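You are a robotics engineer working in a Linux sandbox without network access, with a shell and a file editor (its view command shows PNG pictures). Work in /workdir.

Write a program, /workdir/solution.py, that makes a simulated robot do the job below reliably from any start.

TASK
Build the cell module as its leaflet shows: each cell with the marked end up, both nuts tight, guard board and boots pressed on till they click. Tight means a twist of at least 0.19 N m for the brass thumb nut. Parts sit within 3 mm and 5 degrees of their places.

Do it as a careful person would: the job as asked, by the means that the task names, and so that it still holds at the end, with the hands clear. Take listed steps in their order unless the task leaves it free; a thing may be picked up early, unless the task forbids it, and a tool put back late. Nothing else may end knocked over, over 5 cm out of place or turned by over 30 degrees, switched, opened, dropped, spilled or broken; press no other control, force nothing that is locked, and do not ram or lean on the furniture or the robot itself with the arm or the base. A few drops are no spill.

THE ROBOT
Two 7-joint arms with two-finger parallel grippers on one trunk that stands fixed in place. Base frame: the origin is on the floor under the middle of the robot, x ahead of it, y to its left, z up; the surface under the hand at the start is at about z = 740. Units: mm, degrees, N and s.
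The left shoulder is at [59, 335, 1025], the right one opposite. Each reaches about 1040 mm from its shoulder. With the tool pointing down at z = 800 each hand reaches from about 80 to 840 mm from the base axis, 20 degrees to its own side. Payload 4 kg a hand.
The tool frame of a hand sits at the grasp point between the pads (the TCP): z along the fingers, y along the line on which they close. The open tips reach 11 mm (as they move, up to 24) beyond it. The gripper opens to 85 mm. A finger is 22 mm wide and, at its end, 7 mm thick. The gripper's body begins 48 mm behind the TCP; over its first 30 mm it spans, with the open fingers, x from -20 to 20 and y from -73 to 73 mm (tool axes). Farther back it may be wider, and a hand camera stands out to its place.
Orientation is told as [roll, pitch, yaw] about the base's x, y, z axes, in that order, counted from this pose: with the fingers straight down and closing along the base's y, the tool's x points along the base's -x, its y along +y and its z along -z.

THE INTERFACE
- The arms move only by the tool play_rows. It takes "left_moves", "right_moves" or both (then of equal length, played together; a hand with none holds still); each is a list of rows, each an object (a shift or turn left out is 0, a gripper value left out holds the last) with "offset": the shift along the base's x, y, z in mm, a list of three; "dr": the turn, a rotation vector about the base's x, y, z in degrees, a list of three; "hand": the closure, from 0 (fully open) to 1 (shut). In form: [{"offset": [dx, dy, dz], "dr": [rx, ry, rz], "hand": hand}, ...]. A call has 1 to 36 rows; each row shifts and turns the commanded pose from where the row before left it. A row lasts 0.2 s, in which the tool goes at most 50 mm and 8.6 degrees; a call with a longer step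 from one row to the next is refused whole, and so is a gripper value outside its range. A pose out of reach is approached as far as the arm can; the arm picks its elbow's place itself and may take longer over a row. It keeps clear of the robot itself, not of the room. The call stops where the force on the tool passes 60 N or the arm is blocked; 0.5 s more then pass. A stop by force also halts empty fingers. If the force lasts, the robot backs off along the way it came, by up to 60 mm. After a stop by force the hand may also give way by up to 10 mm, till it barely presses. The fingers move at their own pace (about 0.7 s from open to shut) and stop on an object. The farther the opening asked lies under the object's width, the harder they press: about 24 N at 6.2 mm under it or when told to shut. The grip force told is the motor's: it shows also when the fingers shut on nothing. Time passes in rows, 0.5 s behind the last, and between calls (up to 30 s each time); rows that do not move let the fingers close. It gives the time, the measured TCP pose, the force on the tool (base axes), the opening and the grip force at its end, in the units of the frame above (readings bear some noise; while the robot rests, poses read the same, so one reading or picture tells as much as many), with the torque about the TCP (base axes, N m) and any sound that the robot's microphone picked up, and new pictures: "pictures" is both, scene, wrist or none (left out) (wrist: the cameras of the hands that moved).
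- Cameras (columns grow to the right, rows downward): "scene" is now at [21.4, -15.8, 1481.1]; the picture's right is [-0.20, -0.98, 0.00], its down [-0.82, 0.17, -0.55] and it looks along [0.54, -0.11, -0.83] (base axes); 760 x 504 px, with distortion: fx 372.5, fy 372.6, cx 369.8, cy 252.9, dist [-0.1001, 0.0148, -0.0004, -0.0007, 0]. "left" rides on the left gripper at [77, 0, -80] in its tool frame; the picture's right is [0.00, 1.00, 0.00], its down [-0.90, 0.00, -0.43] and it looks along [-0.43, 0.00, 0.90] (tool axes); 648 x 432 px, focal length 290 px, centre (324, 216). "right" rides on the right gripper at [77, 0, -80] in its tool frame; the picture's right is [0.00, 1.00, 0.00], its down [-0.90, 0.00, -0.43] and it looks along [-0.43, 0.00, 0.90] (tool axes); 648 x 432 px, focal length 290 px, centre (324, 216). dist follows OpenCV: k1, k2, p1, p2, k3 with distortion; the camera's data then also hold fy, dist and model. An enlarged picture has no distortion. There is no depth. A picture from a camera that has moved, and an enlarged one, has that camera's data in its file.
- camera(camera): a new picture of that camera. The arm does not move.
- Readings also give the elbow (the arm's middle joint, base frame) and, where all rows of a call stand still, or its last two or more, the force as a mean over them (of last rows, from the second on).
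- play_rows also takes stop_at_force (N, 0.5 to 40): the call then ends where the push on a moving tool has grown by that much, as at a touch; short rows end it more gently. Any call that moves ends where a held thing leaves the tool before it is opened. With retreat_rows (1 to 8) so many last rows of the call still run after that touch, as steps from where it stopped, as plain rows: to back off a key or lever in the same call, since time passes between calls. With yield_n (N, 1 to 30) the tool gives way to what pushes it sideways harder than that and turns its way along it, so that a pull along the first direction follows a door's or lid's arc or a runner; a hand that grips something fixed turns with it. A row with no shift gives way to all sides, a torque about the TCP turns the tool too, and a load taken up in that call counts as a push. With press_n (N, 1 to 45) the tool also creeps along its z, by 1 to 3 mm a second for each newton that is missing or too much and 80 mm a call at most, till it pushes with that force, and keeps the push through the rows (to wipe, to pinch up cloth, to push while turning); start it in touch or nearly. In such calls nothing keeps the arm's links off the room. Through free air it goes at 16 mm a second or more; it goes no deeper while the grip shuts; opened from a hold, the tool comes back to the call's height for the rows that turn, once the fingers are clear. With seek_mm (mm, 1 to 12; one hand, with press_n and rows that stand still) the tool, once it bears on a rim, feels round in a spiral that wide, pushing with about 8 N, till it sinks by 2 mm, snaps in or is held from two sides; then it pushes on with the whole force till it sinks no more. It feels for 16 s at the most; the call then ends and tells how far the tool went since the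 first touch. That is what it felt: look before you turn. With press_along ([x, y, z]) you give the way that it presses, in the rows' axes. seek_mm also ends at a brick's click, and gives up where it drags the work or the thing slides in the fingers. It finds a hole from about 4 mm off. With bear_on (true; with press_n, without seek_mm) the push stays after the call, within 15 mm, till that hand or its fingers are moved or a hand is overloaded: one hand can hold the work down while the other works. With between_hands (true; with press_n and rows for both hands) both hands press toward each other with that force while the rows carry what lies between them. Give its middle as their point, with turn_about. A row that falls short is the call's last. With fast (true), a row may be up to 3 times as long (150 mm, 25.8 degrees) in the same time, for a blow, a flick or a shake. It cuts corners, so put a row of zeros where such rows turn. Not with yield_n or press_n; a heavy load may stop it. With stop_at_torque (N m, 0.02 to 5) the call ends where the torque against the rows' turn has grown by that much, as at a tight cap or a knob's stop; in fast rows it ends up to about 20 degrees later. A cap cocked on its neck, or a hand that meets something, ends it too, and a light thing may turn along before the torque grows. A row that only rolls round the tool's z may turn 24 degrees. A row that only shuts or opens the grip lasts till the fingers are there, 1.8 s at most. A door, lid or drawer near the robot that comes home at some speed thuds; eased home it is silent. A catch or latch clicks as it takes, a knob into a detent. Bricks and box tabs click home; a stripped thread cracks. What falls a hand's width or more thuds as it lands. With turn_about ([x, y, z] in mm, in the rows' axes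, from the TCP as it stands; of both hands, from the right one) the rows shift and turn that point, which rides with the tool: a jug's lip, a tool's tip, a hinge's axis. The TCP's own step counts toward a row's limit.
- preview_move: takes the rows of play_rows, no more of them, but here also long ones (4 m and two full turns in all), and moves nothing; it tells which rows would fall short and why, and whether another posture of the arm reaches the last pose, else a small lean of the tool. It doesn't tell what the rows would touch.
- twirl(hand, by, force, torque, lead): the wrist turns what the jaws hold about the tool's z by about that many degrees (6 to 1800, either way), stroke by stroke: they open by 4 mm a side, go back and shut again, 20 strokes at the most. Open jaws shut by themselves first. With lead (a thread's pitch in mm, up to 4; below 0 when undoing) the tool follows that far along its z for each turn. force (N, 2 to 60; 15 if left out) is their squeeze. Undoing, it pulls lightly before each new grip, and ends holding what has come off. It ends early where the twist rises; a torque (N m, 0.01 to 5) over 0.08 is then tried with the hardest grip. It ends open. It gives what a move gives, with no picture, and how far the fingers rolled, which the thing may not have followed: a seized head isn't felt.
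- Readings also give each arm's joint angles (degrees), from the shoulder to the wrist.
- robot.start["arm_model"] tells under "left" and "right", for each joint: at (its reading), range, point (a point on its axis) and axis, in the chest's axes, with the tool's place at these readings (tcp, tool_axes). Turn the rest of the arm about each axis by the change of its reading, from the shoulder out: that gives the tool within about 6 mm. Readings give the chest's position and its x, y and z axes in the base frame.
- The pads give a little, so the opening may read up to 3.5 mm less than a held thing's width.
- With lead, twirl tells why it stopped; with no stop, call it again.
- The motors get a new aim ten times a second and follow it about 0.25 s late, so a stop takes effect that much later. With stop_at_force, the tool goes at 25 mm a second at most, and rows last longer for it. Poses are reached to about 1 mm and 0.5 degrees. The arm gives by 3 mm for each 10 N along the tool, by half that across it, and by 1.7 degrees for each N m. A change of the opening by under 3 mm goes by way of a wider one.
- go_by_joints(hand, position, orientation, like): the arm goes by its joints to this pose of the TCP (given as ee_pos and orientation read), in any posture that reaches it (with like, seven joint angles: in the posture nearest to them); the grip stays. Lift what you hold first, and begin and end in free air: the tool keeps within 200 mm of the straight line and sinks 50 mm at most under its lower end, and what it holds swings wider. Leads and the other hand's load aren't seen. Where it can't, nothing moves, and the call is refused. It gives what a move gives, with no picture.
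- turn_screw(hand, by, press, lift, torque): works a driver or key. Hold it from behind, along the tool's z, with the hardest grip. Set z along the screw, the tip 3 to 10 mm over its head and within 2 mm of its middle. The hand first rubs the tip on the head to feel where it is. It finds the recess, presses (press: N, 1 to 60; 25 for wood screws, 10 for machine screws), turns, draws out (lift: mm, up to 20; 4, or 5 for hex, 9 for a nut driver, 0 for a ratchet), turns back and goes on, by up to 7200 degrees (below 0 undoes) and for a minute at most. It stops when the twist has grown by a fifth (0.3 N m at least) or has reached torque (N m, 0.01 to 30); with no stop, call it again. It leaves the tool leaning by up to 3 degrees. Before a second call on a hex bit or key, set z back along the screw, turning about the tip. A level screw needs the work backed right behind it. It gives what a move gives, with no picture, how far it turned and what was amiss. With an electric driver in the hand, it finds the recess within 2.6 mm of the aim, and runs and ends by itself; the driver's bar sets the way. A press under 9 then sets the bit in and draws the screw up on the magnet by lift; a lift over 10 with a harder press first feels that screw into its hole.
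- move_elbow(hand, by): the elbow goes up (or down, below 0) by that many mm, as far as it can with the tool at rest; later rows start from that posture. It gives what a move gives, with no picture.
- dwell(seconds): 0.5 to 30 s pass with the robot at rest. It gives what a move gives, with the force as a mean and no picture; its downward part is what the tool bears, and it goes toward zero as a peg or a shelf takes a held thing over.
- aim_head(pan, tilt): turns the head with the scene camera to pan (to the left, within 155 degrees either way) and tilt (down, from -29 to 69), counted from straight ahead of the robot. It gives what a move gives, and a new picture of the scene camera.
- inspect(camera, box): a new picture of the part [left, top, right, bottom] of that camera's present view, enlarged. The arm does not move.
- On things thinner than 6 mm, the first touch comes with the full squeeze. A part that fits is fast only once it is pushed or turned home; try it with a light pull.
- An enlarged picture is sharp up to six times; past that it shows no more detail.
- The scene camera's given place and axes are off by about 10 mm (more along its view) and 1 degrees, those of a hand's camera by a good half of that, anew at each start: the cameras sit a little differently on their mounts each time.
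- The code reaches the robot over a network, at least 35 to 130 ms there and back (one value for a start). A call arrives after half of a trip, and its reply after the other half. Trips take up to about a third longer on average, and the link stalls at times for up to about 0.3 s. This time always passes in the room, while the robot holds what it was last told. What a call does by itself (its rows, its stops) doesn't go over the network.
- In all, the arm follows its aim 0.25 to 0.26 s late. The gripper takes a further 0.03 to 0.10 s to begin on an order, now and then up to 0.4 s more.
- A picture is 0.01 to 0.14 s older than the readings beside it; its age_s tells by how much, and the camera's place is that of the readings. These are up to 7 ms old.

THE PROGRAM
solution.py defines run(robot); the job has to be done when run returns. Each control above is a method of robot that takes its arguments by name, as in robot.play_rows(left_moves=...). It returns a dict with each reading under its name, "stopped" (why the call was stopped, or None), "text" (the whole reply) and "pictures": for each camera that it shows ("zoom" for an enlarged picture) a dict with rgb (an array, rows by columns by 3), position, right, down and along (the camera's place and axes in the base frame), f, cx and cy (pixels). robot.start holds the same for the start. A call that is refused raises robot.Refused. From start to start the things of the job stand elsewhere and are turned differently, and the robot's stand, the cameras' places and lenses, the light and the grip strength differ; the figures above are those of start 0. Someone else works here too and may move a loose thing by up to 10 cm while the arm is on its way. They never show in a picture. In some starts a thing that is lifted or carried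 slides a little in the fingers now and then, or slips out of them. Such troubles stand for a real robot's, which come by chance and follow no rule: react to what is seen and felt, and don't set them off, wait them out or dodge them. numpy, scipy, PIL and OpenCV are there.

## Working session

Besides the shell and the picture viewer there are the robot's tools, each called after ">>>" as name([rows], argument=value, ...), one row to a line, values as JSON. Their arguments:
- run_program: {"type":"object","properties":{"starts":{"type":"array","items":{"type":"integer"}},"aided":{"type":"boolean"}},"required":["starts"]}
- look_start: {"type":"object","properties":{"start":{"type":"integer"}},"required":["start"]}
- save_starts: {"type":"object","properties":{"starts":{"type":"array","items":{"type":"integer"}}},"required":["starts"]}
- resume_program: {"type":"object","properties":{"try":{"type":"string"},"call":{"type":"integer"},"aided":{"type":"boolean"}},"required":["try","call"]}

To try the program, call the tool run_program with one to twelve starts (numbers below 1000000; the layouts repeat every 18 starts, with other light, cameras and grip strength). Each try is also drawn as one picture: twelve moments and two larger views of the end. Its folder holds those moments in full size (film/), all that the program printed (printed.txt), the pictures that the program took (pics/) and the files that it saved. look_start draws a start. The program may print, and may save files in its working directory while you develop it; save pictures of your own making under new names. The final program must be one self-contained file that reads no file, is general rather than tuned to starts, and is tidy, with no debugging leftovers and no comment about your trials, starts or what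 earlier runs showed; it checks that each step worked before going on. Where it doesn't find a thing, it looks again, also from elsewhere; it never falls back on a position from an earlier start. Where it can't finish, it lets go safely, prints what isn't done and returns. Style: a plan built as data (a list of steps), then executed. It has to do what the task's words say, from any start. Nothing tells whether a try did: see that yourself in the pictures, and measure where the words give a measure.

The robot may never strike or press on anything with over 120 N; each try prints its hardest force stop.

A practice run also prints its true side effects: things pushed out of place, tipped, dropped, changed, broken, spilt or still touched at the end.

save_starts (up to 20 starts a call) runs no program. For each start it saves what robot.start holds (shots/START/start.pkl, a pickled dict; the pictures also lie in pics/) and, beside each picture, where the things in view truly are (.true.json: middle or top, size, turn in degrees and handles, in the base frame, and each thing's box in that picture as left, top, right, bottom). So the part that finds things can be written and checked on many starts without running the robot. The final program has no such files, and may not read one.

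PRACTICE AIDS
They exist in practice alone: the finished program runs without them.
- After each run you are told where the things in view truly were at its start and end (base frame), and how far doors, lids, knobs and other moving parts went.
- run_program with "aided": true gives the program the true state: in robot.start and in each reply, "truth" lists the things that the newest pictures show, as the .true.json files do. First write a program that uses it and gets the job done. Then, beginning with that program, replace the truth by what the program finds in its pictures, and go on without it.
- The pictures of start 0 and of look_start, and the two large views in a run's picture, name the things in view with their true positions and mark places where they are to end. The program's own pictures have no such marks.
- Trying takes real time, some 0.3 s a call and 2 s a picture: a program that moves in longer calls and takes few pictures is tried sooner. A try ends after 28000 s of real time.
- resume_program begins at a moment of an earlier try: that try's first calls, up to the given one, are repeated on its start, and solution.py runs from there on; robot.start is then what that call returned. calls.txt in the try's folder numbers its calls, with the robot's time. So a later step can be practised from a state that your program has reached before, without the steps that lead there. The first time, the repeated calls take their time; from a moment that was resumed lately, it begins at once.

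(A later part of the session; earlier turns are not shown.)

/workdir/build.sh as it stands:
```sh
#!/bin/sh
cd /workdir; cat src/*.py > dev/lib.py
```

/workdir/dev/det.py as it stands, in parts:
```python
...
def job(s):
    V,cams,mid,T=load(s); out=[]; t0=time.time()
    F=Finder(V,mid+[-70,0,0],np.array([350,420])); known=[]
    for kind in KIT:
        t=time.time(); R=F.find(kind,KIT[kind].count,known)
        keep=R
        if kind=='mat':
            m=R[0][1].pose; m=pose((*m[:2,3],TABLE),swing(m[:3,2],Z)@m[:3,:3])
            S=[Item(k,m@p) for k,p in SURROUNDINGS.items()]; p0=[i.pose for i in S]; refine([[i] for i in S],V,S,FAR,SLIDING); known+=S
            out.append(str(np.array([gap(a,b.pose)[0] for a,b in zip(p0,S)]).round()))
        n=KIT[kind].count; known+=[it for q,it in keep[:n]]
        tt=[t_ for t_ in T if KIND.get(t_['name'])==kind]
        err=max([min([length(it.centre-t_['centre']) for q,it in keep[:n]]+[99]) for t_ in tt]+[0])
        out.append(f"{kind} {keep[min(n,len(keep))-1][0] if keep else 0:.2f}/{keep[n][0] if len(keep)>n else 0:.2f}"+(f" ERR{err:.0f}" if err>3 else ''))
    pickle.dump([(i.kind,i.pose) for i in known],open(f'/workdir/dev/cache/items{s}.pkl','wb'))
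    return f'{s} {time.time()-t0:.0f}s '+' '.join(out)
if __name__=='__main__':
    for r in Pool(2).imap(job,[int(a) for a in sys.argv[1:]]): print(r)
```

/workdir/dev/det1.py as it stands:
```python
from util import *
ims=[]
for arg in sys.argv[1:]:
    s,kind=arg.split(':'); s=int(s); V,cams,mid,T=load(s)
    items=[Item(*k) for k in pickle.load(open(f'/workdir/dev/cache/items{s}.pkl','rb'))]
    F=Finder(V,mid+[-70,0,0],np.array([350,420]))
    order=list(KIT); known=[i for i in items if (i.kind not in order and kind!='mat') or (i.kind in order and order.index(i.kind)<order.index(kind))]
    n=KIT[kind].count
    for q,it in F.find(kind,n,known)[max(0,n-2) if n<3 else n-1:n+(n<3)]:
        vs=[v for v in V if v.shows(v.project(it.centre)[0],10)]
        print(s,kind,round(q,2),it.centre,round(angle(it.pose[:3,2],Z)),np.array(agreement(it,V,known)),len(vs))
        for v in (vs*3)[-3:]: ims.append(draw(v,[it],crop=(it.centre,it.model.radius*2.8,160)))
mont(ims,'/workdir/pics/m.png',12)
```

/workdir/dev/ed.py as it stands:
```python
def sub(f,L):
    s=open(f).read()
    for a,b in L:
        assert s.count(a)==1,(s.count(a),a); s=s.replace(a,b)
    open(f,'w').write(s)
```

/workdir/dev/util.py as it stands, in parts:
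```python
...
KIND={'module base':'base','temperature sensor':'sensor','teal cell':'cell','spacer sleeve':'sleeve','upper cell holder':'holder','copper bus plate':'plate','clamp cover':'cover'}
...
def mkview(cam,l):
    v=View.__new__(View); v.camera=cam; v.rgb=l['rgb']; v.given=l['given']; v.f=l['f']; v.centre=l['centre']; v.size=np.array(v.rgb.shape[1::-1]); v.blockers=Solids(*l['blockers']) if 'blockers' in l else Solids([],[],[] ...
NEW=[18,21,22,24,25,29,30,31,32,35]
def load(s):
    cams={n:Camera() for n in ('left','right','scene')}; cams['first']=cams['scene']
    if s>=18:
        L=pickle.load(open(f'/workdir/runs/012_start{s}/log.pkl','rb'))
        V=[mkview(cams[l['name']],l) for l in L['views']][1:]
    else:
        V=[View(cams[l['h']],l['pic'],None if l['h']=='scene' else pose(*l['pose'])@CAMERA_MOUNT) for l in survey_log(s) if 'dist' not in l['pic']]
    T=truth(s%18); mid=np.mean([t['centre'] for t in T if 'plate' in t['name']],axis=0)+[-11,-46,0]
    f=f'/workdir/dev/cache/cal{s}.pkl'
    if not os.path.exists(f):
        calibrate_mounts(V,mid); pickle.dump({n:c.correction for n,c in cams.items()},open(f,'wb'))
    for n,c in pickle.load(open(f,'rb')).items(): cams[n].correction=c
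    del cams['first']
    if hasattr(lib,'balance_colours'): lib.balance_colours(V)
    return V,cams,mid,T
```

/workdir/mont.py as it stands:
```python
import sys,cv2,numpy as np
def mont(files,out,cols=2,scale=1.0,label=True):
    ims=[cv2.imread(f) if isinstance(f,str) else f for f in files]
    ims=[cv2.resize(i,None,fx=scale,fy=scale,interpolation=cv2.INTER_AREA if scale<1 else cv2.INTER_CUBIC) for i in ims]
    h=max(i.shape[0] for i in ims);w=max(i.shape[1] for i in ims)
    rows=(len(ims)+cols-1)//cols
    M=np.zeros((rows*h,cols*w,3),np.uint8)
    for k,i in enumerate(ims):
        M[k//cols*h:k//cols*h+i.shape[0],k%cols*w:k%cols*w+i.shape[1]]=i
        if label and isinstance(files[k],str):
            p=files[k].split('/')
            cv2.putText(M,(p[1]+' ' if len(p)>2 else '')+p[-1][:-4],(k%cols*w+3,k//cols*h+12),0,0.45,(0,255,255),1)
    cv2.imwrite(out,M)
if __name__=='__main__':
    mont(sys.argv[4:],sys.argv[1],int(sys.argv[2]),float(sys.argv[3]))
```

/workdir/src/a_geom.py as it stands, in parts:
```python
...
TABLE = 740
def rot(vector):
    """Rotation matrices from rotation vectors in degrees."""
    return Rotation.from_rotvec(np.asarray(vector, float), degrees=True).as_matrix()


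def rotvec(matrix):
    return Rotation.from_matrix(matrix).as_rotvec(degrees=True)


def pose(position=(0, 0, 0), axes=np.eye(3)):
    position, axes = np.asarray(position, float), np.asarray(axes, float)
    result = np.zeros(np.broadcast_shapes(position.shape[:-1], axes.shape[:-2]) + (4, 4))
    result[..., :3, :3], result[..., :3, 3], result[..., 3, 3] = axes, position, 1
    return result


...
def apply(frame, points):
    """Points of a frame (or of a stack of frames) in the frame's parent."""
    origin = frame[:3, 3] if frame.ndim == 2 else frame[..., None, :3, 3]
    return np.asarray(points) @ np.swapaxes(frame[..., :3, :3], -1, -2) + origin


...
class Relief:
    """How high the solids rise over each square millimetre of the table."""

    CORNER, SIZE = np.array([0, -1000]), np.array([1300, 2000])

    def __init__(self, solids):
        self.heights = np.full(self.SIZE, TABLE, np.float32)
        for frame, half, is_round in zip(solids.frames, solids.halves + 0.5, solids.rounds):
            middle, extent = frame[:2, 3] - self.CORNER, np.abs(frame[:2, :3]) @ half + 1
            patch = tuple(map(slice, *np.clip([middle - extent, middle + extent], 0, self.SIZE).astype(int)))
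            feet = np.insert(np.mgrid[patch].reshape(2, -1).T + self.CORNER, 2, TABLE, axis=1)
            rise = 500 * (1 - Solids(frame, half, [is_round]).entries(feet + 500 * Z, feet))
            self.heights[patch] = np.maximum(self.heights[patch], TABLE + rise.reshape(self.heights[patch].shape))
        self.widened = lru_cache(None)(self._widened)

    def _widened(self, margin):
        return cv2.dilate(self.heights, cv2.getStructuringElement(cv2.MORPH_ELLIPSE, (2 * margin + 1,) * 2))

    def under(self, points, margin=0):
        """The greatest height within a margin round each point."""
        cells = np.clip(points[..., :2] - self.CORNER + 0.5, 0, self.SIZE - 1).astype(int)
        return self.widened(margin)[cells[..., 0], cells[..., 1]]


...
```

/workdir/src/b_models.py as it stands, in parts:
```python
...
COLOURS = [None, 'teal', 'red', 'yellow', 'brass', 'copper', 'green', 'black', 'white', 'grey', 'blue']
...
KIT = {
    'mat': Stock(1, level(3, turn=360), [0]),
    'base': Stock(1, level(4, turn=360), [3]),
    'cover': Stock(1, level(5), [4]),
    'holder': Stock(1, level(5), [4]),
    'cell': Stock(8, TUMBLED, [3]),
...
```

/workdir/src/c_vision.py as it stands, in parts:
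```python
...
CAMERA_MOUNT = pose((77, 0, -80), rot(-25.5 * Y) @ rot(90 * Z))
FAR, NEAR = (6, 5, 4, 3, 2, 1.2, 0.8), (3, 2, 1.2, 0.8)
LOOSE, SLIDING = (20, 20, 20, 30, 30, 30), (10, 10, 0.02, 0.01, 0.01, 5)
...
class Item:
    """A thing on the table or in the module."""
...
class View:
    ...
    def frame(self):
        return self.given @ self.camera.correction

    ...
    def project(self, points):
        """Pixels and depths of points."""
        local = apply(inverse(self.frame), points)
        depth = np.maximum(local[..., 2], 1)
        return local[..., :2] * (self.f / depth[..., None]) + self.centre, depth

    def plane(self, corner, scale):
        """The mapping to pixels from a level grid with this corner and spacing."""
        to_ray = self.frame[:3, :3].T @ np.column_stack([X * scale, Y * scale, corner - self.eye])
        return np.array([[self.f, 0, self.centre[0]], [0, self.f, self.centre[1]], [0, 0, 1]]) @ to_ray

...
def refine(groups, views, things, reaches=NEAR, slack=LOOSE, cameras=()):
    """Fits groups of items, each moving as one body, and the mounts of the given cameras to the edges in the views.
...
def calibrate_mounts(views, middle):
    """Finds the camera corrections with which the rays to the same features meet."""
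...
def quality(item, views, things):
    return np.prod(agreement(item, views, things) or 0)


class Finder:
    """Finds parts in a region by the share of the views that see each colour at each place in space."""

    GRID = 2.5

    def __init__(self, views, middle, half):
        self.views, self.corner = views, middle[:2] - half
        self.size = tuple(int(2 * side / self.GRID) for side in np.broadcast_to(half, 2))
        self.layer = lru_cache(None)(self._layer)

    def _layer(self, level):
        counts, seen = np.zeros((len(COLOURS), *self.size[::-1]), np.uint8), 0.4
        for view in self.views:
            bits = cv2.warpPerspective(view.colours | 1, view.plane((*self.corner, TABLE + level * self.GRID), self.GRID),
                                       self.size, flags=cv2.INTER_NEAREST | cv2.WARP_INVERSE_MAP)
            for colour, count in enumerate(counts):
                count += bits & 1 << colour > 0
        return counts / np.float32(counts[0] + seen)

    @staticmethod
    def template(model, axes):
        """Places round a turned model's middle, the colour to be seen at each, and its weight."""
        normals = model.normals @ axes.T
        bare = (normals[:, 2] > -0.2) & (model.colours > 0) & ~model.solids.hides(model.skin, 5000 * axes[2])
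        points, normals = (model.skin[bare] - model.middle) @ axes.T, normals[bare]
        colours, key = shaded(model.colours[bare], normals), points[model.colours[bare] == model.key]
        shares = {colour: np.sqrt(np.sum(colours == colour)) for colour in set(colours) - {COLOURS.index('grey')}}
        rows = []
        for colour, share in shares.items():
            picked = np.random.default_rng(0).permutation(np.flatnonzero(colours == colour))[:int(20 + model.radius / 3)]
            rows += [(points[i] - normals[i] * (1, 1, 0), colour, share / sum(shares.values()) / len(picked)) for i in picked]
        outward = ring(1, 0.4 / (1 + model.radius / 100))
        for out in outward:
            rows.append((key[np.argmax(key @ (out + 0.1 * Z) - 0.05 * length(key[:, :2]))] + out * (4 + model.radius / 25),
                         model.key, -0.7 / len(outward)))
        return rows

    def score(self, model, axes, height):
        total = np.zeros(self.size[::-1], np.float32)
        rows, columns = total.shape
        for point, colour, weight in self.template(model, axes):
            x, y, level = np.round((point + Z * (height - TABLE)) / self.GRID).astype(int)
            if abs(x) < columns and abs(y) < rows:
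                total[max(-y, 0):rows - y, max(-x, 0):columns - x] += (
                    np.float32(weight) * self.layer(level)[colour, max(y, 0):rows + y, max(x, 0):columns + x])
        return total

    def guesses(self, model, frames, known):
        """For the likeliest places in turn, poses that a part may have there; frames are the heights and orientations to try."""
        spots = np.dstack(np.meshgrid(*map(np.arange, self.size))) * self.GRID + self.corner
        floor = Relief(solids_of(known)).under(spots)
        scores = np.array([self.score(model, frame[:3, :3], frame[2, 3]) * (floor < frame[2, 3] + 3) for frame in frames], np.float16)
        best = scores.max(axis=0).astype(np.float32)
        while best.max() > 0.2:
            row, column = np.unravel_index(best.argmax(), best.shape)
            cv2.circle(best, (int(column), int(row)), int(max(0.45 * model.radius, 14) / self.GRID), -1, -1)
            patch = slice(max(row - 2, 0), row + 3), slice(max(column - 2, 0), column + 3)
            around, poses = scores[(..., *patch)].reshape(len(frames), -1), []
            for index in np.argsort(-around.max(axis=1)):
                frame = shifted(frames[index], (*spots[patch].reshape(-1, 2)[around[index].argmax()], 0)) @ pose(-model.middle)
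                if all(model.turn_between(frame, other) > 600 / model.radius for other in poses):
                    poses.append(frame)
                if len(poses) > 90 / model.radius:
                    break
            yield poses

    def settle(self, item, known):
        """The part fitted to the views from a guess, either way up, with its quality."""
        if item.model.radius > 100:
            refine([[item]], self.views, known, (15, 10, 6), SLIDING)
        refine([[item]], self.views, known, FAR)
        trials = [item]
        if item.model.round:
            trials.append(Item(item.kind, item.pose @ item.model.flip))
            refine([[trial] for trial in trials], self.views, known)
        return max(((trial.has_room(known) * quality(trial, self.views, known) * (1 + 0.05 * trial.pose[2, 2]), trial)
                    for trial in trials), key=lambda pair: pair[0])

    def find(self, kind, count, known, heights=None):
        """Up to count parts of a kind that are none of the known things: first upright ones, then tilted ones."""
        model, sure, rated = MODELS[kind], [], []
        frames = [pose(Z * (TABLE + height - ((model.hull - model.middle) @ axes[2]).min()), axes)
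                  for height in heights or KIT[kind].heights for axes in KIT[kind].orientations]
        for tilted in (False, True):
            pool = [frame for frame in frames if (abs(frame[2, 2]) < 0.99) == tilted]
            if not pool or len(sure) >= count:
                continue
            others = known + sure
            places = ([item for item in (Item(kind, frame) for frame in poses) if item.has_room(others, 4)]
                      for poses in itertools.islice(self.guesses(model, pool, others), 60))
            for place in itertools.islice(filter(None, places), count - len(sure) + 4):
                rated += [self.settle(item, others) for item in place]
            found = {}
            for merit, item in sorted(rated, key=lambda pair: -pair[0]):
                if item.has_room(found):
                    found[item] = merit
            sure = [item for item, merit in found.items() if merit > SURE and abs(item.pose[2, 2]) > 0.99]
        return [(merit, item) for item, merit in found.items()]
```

```bash
cd /workdir; cat /tmp/bash_jobs.1000/10754a2def39/{stdout,stderr,rc}; pgrep -af det.py; free -m; cat /sys/fs/cgroup/memory.max; uptime
```

```text
               total        used        free      shared  buff/cache   available
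Mem:            3984         289        3785          13          68        3695
Swap:              0           0           0
 13:52:42 up  1:08,  0 users,  load average: 5.15, 5.52, 4.46cat: /tmp/bash_jobs.1000/10754a2def39/rc: No such file or directory
cat: /sys/fs/cgroup/memory.max: No such file or directory
```

```bash
cd /workdir; python3 - <<'E'
import sys,pickle; sys.path.insert(0,'/workdir/dev')
from ed import sub
sub('src/a_geom.py',[('''        self.widened = lru_cache(None)(self._widened)

    def _widened(self, margin):
        return cv2.dilate(self.heights, cv2.getStructuringElement(cv2.MORPH_ELLIPSE, (2 * margin + 1,) * 2))
''','''        self.widened = {0: self.heights}
'''),('''        cells = np.clip''','''        if margin not in self.widened:
            self.widened[margin] = cv2.dilate(self.heights, cv2.getStructuringElement(cv2.MORPH_ELLIPSE, (2 * margin + 1,) * 2))
        cells = np.clip'''),("self.widened(margin)[","self.widened[margin]["),("np.array([0, -1000]), np.array([1300, 2000])","np.array([100, -800]), np.array([1100, 1500])")])
sub('src/c_vision.py',[('''        self.layer = lru_cache(None)(self._layer)

    def _layer(self, level):
        counts, seen = np.zeros((len(COLOURS), *self.size[::-1]), np.uint8), 0.4
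        for view in self.views:
            bits = cv2.warpPerspective(view.colours | 1, view.plane((*self.corner, TABLE + level * self.GRID), self.GRID),
                                       self.size, flags=cv2.INTER_NEAREST | cv2.WARP_INVERSE_MAP)
            for colour, count in enumerate(counts):
                count += bits & 1 << colour > 0
        return counts / np.float32(counts[0] + seen)
''','''        self.layers = {}

    def layer(self, level):
        """For each colour and each place at one height, the percentage of the views that see it there."""
        if level not in self.layers:
            counts = np.zeros((len(COLOURS), *self.size[::-1]), np.uint8)
            for view in self.views:
                bits = cv2.warpPerspective(view.colours | 1, view.plane((*self.corner, TABLE + level * self.GRID), self.GRID),
                                           self.size, flags=cv2.INTER_NEAREST | cv2.WARP_INVERSE_MAP)
                for colour, count in enumerate(counts):
                    count += bits & 1 << colour > 0
            self.layers[level] = np.uint8(counts * (100 / np.float32(counts[0] + 0.4)))
        return self.layers[level]
'''),("np.float32(weight) *","np.float32(weight / 100) *"),
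("np.array([self.score(model, frame[:3, :3], frame[2, 3]) * (floor < frame[2, 3] + 3) for frame in frames], np.float16)","np.array([np.float16(self.score(model, frame[:3, :3], frame[2, 3]) * (floor < frame[2, 3] + 3)) for frame in frames])")])
sub('dev/det.py',[("Pool(2)","Pool(2,maxtasksperchild=1)"),("print(r)","print(r,flush=True)"),("{time.time()-t0:.0f}s ","{time.time()-t0:.0f}s {__import__(\"resource\").getrusage(0).ru_maxrss>>10}M ")])
E
./build.sh; ulimit -v 2500000; timeout 200 python3 dev/det.py 18 31
```

```text
18 26s 270M [0. 8. 7.] mat 0.36/0.00 base 0.55/0.00 cover 0.53/0.00 holder 0.78/0.00 cell 0.51/0.00 plate 0.73/0.16 board 0.52/0.02 sensor 0.72/0.18 nut 0.49/0.14 red boot 0.72/0.00 black boot 0.66/0.15 sleeve 0.65/0.23
31 27s 269M [3. 5. 7.] mat 0.37/0.00 base 0.63/0.00 cover 0.62/0.00 holder 0.86/0.00 cell 0.58/0.07 plate 0.81/0.14 board 0.56/0.00 sensor 0.71/0.23 nut 0.50/0.39 red boot 0.54/0.17 black boot 0.77/0.16 sleeve 0.78/0.48
```

```bash
cd /workdir && ulimit -v 2500000; timeout 550 python3 dev/det.py 21 22 24 25 29 30 32 35 $(seq 0 17) 2>&1 | sed 's/\/0.00//g; s/0\././g'
```

```text
21 42s 257M [8. 3. 3.] mat .13 base .51 cover .07 ERR33 holder .71 cell .17/.05 ERR16 plate .68/.11 board .46/.01 sensor .60/.16 nut .45/.13 red boot .33/.10 black boot .65/.60 sleeve .53/.34 ERR99
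22 24s 268M [2. 5. 7.] mat .36 base .62 cover .66 holder .81 cell .58 plate .80/.25 board .60 sensor .63/.19 nut .52/.12 red boot .76/.10 black boot .58/.49 sleeve .75/.36
24 19s 243M [2. 9. 1.] mat .33 base .69 cover .61 holder .84 cell .56/.09 plate .81/.09 board .58/.02 sensor .67/.20 nut .54 red boot .74 black boot .72/.13 sleeve .77/.24
25 23s 282M [2. 8. 3.] mat .36 base .62 cover .54 holder .79 cell .56 plate .75/.13 board .53 sensor .78/.20 nut .50/.20 red boot .82 black boot .68/.14 sleeve .81/.43
29 25s 283M [ .  6. 1.] mat .34 base .69 cover .61 holder .83 cell .56 plate .78/.21 board .57/.03 sensor .65/.23 nut .58/.18 red boot .76/.12 black boot .75/.16 sleeve .70/.51
30 21s 283M [1. 8. 5.] mat .34 base .60 cover .70 holder .77 cell .18 ERR10 plate .76/.21 board .61/.02 sensor .74/.18 nut .56/.16 red boot .73/.10 black boot .66/.07 sleeve .69/.27
32 26s 292M [. 5. 9.] mat .39 base .68 cover .72 holder .85 cell .46 plate .82/.40 board .65/.01 sensor .76/.20 nut .59/.39 red boot .77/.17 black boot .76/.09 sleeve .82/.53
35 20s 245M [. 5. 5.] mat .36 base .65 cover .53 holder .82 cell .53/.01 plate .77/.21 board .62/.01 sensor .64/.21 nut .58 red boot .71 black boot .74/.08 sleeve .75/.06
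0 27s 322M [1. 7. 8.] mat .39 base .69 ERR3 cover .36 holder .83 cell .47/.06 plate .76/.13 board .33/.02 sensor .63/.29 nut .62 red boot .77 black boot .76/.12 sleeve .66/.21
1 23s 282M [ 2.  8. 1.] mat .38 base .57 cover .54 holder .79 cell .54 plate .72/.71 board .59/.03 sensor .74/.30 nut .43/.37 red boot .72/.15 black boot .73/.12 sleeve .62/.40 ERR3
2 21s 319M [ 3.  6. 15.] mat .40 base .49 ERR3 cover .60 holder .68 cell .45/.06 plate .74/.24 board .07 sensor .67/.29 nut .53 red boot .78 black boot .73 sleeve .65/.39
3 42s 323M [5. 6. 8.] mat .36 base .44 cover .32 holder .64 cell .28/.10 ERR8 plate .57/.54 ERR4 board .34/.01 sensor .39/.37 ERR99 nut .36/.26 red boot .64/.12 black boot .49/.13 sleeve .49/.43 ERR7
4 22s 323M [1. 6. 8.] mat .37 base .58 cover .61 holder .77 cell .54 plate .73/.24 board .53/.03 sensor .60/.28 nut .56/.19 red boot .71/.09 black boot .72/.16 sleeve .69/.23
5 22s 324M [1. 7. 6.] mat .39 base .70 cover .60 holder .88 cell .63/.03 plate .84/.19 board .61/.02 sensor .70/.29 nut .56/.01 red boot .80 black boot .77/.03 sleeve .58 ERR78
6 40s 323M [2. 5. 4.] mat .29 base .00 cover .35 holder .55 cell .37/.09 ERR6 plate .48/.48 ERR5 board .03 sensor .47/.38 ERR3 nut .33/.20 red boot .56 black boot .48/.07 sleeve .50/.43 ERR99
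7 33s 326M [ 1.  6. 11.] mat .31 base .42 cover .41 holder .57 cell .46/.09 ERR3 plate .60/.49 board .40 sensor .65/.24 nut .47/.28 red boot .55 black boot .54/.10 sleeve .62/.27
8 46s 322M [3. 5. 6.] mat .30 base .34 cover .34/.06 ERR5 holder .53 ERR3 cell .38/.08 ERR4 plate .53/.50 board .43/.02 sensor .31/.24 ERR5 nut .34/.22 red boot .44/.11 black boot .50/.03 sleeve .39/.39 ERR6
9 39s 317M [ 4.  3. 12.] mat .30 base .00 cover .38 ERR4 holder .44 ERR4 cell .31/.06 ERR7 plate .21/.13 ERR17 board .05/.01 sensor .48/.43 nut .32 red boot .59 black boot .50/.15 sleeve .28/.17 ERR99
10 39s 292M [5. 8. 4.] mat .06/.04 base .00 ERR99 cover .01 ERR68 holder .04 ERR99 cell .07/.05 ERR99 plate .69/.64 board .58 sensor .62/.16 ERR3 nut .43/.39 red boot .01 black boot .31/.28 sleeve .30/.26 ERR99
11 40s 344M [ 1.  6. 1.] mat .32 base .47/.02 cover .48 holder .63 cell .47 ERR4 plate .61/.31 board .48/.02 sensor .53/.18 nut .45/.25 red boot .51/.09 black boot .36/.19 sleeve .55/.40
12 39s 323M [ 2.  3. 12.] mat .30 base .41 cover .31 ERR5 holder .68 ERR3 cell .13 ERR50 plate .66/.28 ERR4 board .52/.03 sensor .60/.18 nut .37/.17 red boot .49/.10 black boot .51/.21 sleeve .21/.17 ERR99
13 28s 324M [2. 7. 5.] mat .37 base .54 ERR3 cover .35 holder .75 cell .51/.02 plate .72/.59 board .57/.01 sensor .63/.23 nut .49/.29 red boot .51/.08 black boot .51 sleeve .60/.37
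14 29s 322M [2. 2. 6.] mat .37 base .53 cover .47 holder .66 cell .21/.05 ERR9 plate .71/.27 board .33/.02 sensor .63/.27 nut .47/.25 red boot .58/.06 black boot .60 sleeve .67/.30
15 19s 303M [1. 7. 6.] mat .35 base .64 ERR4 cover .60 holder .75 cell .55 ERR4 plate .76/.30 board .68/.01 sensor .64/.26 nut .56 red boot .75/.16 black boot .74 sleeve .57/.48
16 19s 306M [1. 6. 6.] mat .39 base .63 cover .58 holder .77 cell .55 plate .76/.25 board .55/.01 sensor .64/.26 nut .54/.07 red boot .72/.03 black boot .70/.11 sleeve .79/.38
17 36s 330M [ 3.  5. 11.] mat .35 base .49 cover .47 holder .70 cell .46 ERR3 plate .65/.30 board .48 sensor .59/.23 ERR3 nut .39/.04 red boot .46 black boot .60 sleeve .45/.42 ERR7
```

```bash
cd /workdir && cat > dev/cal1.py <<'E'
from util import *
import scipy.optimize as so
for s in map(int,sys.argv[1:]):
    V,cams,mid,T=load(s)
    info={}
    def ls(f,x,**k):
        r=so.least_squares(f,x,**k); info['r']=r.fun[:-18]; return r
    lib.least_squares=ls; calibrate_mounts(V,mid); r=info['r']
    c0={n:c.correction for n,c in cams.items()}
    items=[Item(*k) for k in pickle.load(open(f'/workdir/dev/cache/items{s}.pkl','rb'))]
    G=[[i] for i in items if i.kind in KIT and i.kind!='mat']
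    for _ in range(2): refine(G,V,items,(4,3,2,1.2,.8),cameras=list(cams.values()))
    print(s,len(r),(abs(r)<.5).mean().round(2),np.median(abs(r)).round(2),'q',np.array([quality(g[0],V,items) for g in G[:4]]))
    for n,c in cams.items(): print('   ',n,c0[n][:3,3],rotvec(c0[n][:3,:3]),'->',c.correction[:3,3],rotvec(c.correction[:3,:3]))
    d=[min((i.centre-t['centre'] for i in items if i.kind==KIND[t['name']]),key=length) for t in T if t['name'] in KIND]; print('    err',np.median(d,axis=0))
E
ulimit -v 2500000; timeout 500 python3 dev/cal1.py 21 18 22 30 35
```

```text
21 2158 0.47 0.59 q [0.52 0.07 0.71 0.6 ]
    left [-2.36 -4.51 -7.15] [0.26 0.47 0.55] -> [-1.2  -5.63 -6.99] [0.11 0.3  0.53]
    right [ 6.46  4.12 -1.49] [ 0.17 -0.37  0.33] -> [ 5.72  4.01 -1.37] [ 0.1  -0.27  0.39]
    scene [ 4.09 12.79 -7.83] [ 0.47 -0.6  -1.45] -> [  1.52   4.59 -13.62] [-0.   -0.43 -1.5 ]
    err [-0.01 -0.18 -0.52]
18 2277 0.47 0.59 q [0.54 0.52 0.76 0.57]
    left [-1.02  3.34  2.51] [ 0.1  0.1 -0.3] -> [-1.17  3.2   2.17] [ 0.04  0.12 -0.34]
    right [-0.23 -0.56 -1.62] [ 0.35 -0.42 -0.2 ] -> [-0.84 -2.75 -2.15] [-0.01 -0.32 -0.17]
    scene [3.09 3.19 9.92] [-0.08 -0.83  1.41] -> [1.85 4.02 9.15] [-0.02 -0.76  1.38]
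    err [-0.1   0.24 -0.16]
22 2035 0.38 1.04 q [0.61 0.64 0.77 0.7 ]
    left [-1.54 -1.09  8.59] [-0.48  0.19  0.36] -> [-3.81  1.49  7.84] [-0.2   0.52  0.41]
    right [-3.23  6.12  6.78] [-0.55  0.15 -0.18] -> [-4.24  4.66  7.05] [-0.73  0.29 -0.14]
    scene [-0.93 -0.93 -4.29] [ 0.36  0.25 -0.08] -> [-1.78 -3.19 -5.92] [ 0.24  0.29 -0.06]
    err [-0.09  0.4  -0.35]
30 2469 0.4 0.81 q [0.63 0.66 0.77 0.63]
    left [-1.82 -1.74 -5.85] [ 0.25  0.05 -0.09] -> [-2.55 -2.18 -6.23] [ 0.11  0.14 -0.02]
    right [ 4.37 -6.98  1.88] [-0.17 -0.76 -0.16] -> [ 5.57 -5.96  1.77] [ 0.01 -0.95 -0.17]
    scene [ 8.81 -3.22  3.01] [-0.35 -0.6  -0.03] -> [ 7.18 -2.43  2.21] [-0.31 -0.51 -0.04]
    err [-0.12  0.05 -0.35]
35 3812 0.47 0.59 q [0.63 0.53 0.78 0.63]
    left [-2.69 -9.02 -7.74] [ 0.28  0.32 -0.05] -> [-3.08 -9.23 -7.9 ] [ 0.25  0.37 -0.04]
    right [-0.54 -2.83 -9.58] [-0.35 -0.43 -0.59] -> [-1.48 -3.68 -9.42] [-0.47 -0.3  -0.55]
    scene [  4.27   4.49 -14.53] [0.84 0.02 0.04] -> [  2.11   6.98 -15.03] [0.98 0.14 0.05]
    err [-0.3   0.35  0.26]
```

```bash
cd /workdir && python3 - <<'E'
import sys,pickle; sys.path.insert(0,'/workdir/dev')
from ed import sub
sub('src/c_vision.py',[('''        if item.model.radius > 100:
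            refine([[item]], self.views, known, (15, 10, 6), SLIDING)
''','''        refine([[item]], self.views, known, np.linspace(6 + item.model.radius / 15, 5, 2 + int(item.model.radius / 80)), SLIDING)
'''),("(4 + model.radius / 25)","(4 + model.radius / 60)"),("(6, 5, 4, 3, 2, 1.2, 0.8)","(5, 4, 3, 2, 1.2, 0.8)"),
('''first upright ones, then tilted ones."""''','''upright ones first, then lying, then leaning."""'''),
('''        for tilted in (False, True):
            pool = [frame for frame in frames if (abs(frame[2, 2]) < 0.99) == tilted]
''','''        for stance in ('upright', 'lying', 'leaning'):
            pool = [frame for frame in frames if stance_of(frame) == stance]
'''),("abs(item.pose[2, 2]) > 0.99]","stance_of(item.pose) != 'leaning']"),
('''class Finder:''','''def stance_of(frame):
    return 'upright' if abs(frame[2, 2]) > 0.99 else 'lying' if abs(frame[2, 2]) < 0.1 else 'leaning'


class Finder:''')])
sub('dev/det.py',[('''    F=Finder(V,mid+[-70,0,0],np.array([350,420])); known=[]
''','''    F=Finder(V,mid+[-60,0,0],np.array([325,420]))
    M=[it for k in ('base','cover','holder','cell','plate','nut') for q,it in F.find(k,KIT[k].count,[])[:KIT[k].count] if q>.3]
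    for _ in range(2): refine([[i] for i in M],V,M,cameras=list(cams.values()))
    pickle.dump({n:c.correction for n,c in cams.items()},open(f'/workdir/dev/cache/cal{s}b.pkl','wb'))
    F=Finder(V,mid+[-60,0,0],np.array([325,420])); known=[]
'''),("load(s)","load(s,False)")])
sub('dev/util.py',[("def load(s):","def load(s,fine=True):"),("    for n,c in pickle.load(open(f,'rb'))","    if fine and os.path.exists(f[:-4]+'b.pkl'): f=f[:-4]+'b.pkl'\n    for n,c in pickle.load(open(f,'rb'))")])
sub('dev/det1.py',[("mid+[-70,0,0],np.array([350,420])","mid+[-60,0,0],np.array([325,420])")])
E
./build.sh; ulimit -v 2500000; timeout 550 python3 dev/det.py 21 22 30 32 1 3 5 6 8 9 10 12 14 2 2>&1 | sed 's/\/0.00//g; s/0\././g'
```

```text
21 67s 244M [6. 1. 7.] mat .33 base .54 cover .56 holder .72 cell .21 plate .70/.13 board .49/.02 sensor .64/.15 nut .48/.03 red boot .72/.14 black boot .66/.09 sleeve .63/.50
22 45s 245M [1. 5. 5.] mat .35 base .64 cover .68 holder .82 cell .60/.10 plate .80/.12 board .61 sensor .63/.19 nut .52/.12 red boot .78/.13 black boot .38/.19 sleeve .76/.37
30 43s 270M [2. 5. 3.] mat .34 base .66 cover .68 holder .81 cell .24 plate .77/.19 board .60 sensor .77/.18 nut .57 red boot .82/.08 black boot .73/.07 sleeve .70/.45
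32 59s 246M [1. 4. 3.] mat .38 base .67 cover .72 holder .86 cell .12 ERR10 plate .83/.16 board .65/.03 sensor .73/.17 nut .61/.35 red boot .80/.13 black boot .79/.15 sleeve .83/.54
1 46s 273M [3. 5. 8.] mat .38 base .66 cover .53 holder .87 cell .53 plate .82/.09 board .63/.03 sensor .76/.27 nut .52 red boot .67 black boot .70/.17 sleeve .58/.41
3 58s 308M [5. 2. 6.] mat .35 base .67 cover .61 holder .83 cell .13 ERR10 plate .77/.27 board .58/.02 sensor .59/.29 nut .54/.06 red boot .74/.16 black boot .74/.12 sleeve .65/.39
5 40s 286M [. 4. 6.] mat .39 base .76 cover .63 holder .89 cell .64/.11 plate .85/.15 board .61/.02 sensor .70/.32 nut .60/.01 red boot .84 black boot .75 sleeve .58/.10 ERR79
6 66s 275M [1. 5. .] mat .33 base .64 cover .58 holder .73 cell .53/.06 plate .77/.24 board .46/.02 sensor .47/.43 nut .46/.26 red boot .59 black boot .56/.13 sleeve .58/.12
8 62s 309M [1. 5. 6.] mat .34 base .55 cover .51 holder .73 cell .50/.05 plate .67/.15 board .50/.02 sensor .56/.25 nut .49/.20 red boot .61/.12 black boot .63 sleeve .50/.38
9 53s 284M [3. 2. 9.] mat .38 base .63/.02 cover .60 holder .75 cell .45/.03 plate .75/.09 board .62/.01 sensor .56/.28 nut .64 red boot .63 black boot .74/.11 sleeve .77/.25
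10 54s 308M [5. 3. 4.] mat .33 base .67 cover .55 holder .72 cell .28/.02 ERR28 plate .77/.32 board .56/.02 sensor .66/.30 nut .50/.11 red boot .63/.13 black boot .58/.18 sleeve .59/.24 ERR4
12 42s 308M [1. 4. 8.] mat .35 base .60 cover .62 holder .68 cell .10/.06 ERR10 plate .73/.07 board .56/.02 sensor .62/.27 nut .55/.07 red boot .68/.07 black boot .69/.04 sleeve .56/.24
14 54s 314M [2. 5. 4.] mat .35 base .66 cover .58 holder .79 cell .43 plate .77/.16 board .55/.02 sensor .58/.29 nut .58/.23 red boot .63/.11 black boot .61 sleeve .67/.27
2 35s 294M [ 1.  5. 12.] mat .40 base .65 cover .61 holder .82 cell .43 plate .76/.28 board .59 sensor .77/.27 nut .60/.09 red boot .72/.03 black boot .67 sleeve .83/.38
```

```bash
cd /workdir && ulimit -v 2500000; timeout 400 python3 dev/det1.py 21:cell 30:cell 32:cell 3:cell 12:cell 10:cell '22:black boot' '4:black boot' 5:sleeve 32:sleeve 6:sensor
```

```text
21 cell 0.21 [425.41  90.88 749.54] 91 [0.55 0.38] 4
30 cell 0.24 [475.68 191.88 750.56] 91 [0.59 0.41] 4
32 cell 0.12 [619.11 314.3  780.11] 168 [0.23 0.54] 6
3 cell 0.13 [606.48  95.18 784.59] 159 [0.22 0.53] 3
12 cell 0.1 [657.03 209.01 783.9 ] 152 [0.18 0.59] 3
10 cell 0.28 [270.43 152.78 758.22] 113 [0.34 0.85] 0
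22 black boot 0.38 [ 748.07 -437.83  754.22] 78 [0.47 0.8 ] 4
22 black boot 0.19 [ 737.45 -458.04  754.81] 46 [0.21 0.85] 3
4 black boot 0.71 [ 748.8  -442.18  751.44] 5 [0.69 0.99] 3
4 black boot 0.16 [ 737.27 -457.43  749.75] 5 [0.23 0.68] 4
5 sleeve 0.77 [ 426.12 -159.06  763.81] 0 [0.73 1.  ] 5
5 sleeve 0.58 [ 931.73 -208.66  767.39] 29 [0.56 1.  ] 4
5 sleeve 0.1 [ 619.14 -362.32  772.35] 24 [0.1  0.96] 3
32 sleeve 0.92 [677.92 -57.76 771.01] 0 [0.88 1.  ] 7
32 sleeve 0.83 [ 807.54 -109.96  765.28] 1 [0.79 1.  ] 5
32 sleeve 0.54 [ 870.09 -180.46  768.84] 25 [0.52 0.99] 4
6 sensor 0.47 [834.19 200.55 764.33] 4 [0.49 0.92] 4
6 sensor 0.43 [470.7  143.47 747.36] 92 [0.46 0.94] 4
```

View /workdir/pics/m.png

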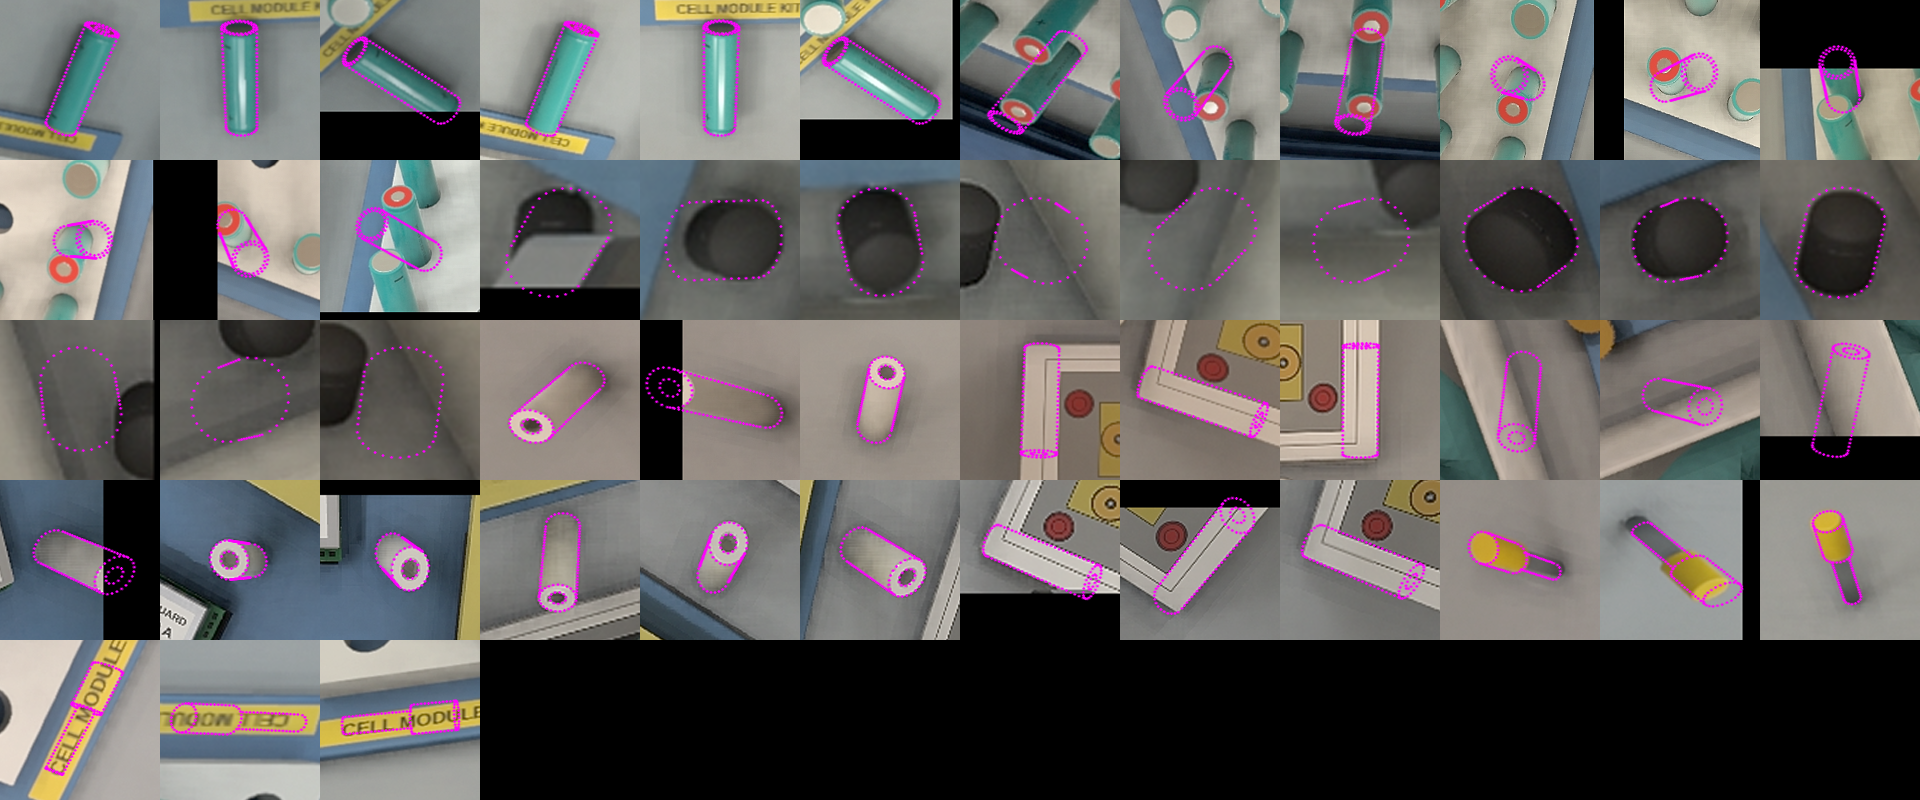

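```bash
cd /workdir && cat > dev/env4.py <<'E'
from util import *
ims=[]
for s in range(18):
    V,cams,mid,T=load(s); acc=0; n=1e-3
    for v in V:
        if v.camera is not cams['scene']: continue
        H=v.plane(np.array([mid[0]-450,mid[1]-600,740]),3)
        acc=acc+cv2.warpPerspective(np.float32(v.rgb),H,(300,400),flags=cv2.WARP_INVERSE_MAP); n=n+cv2.warpPerspective(np.ones(v.rgb.shape,np.float32),H,(300,400),flags=cv2.WARP_INVERSE_MAP)
    ims.append(np.ascontiguousarray(np.uint8(acc/n).transpose(1,0,2)[::-1,::-1,::-1]))
mont(ims,'/workdir/pics/m.png',6,0.75)
V,cams,mid,T=load(18); L=pickle.load(open(f'/workdir/runs/012_start18/log.pkl','rb')); V.append(mkview(cams['scene'],L['views'][0]))
F=pose((826,7,740),rot(28*Y)); ims=[]
g=np.mgrid[340:-20:-1,240:-240:-1]; P=apply(F,np.stack([0*g[0],g[1],g[0]],-1).reshape(-1,3))
for k in (18,0,2,5,4,11):
    v=V[k]; u=v.project(P)[0].reshape(360,480,2); ims.append(cv2.remap(v.rgb,np.float32(u),None,1)[:,:,::-1])
mont(ims,'/workdir/pics/m1.png',3)
E
ulimit -v 2500000; timeout 400 python3 dev/env4.py
```

```text
(no output)
```

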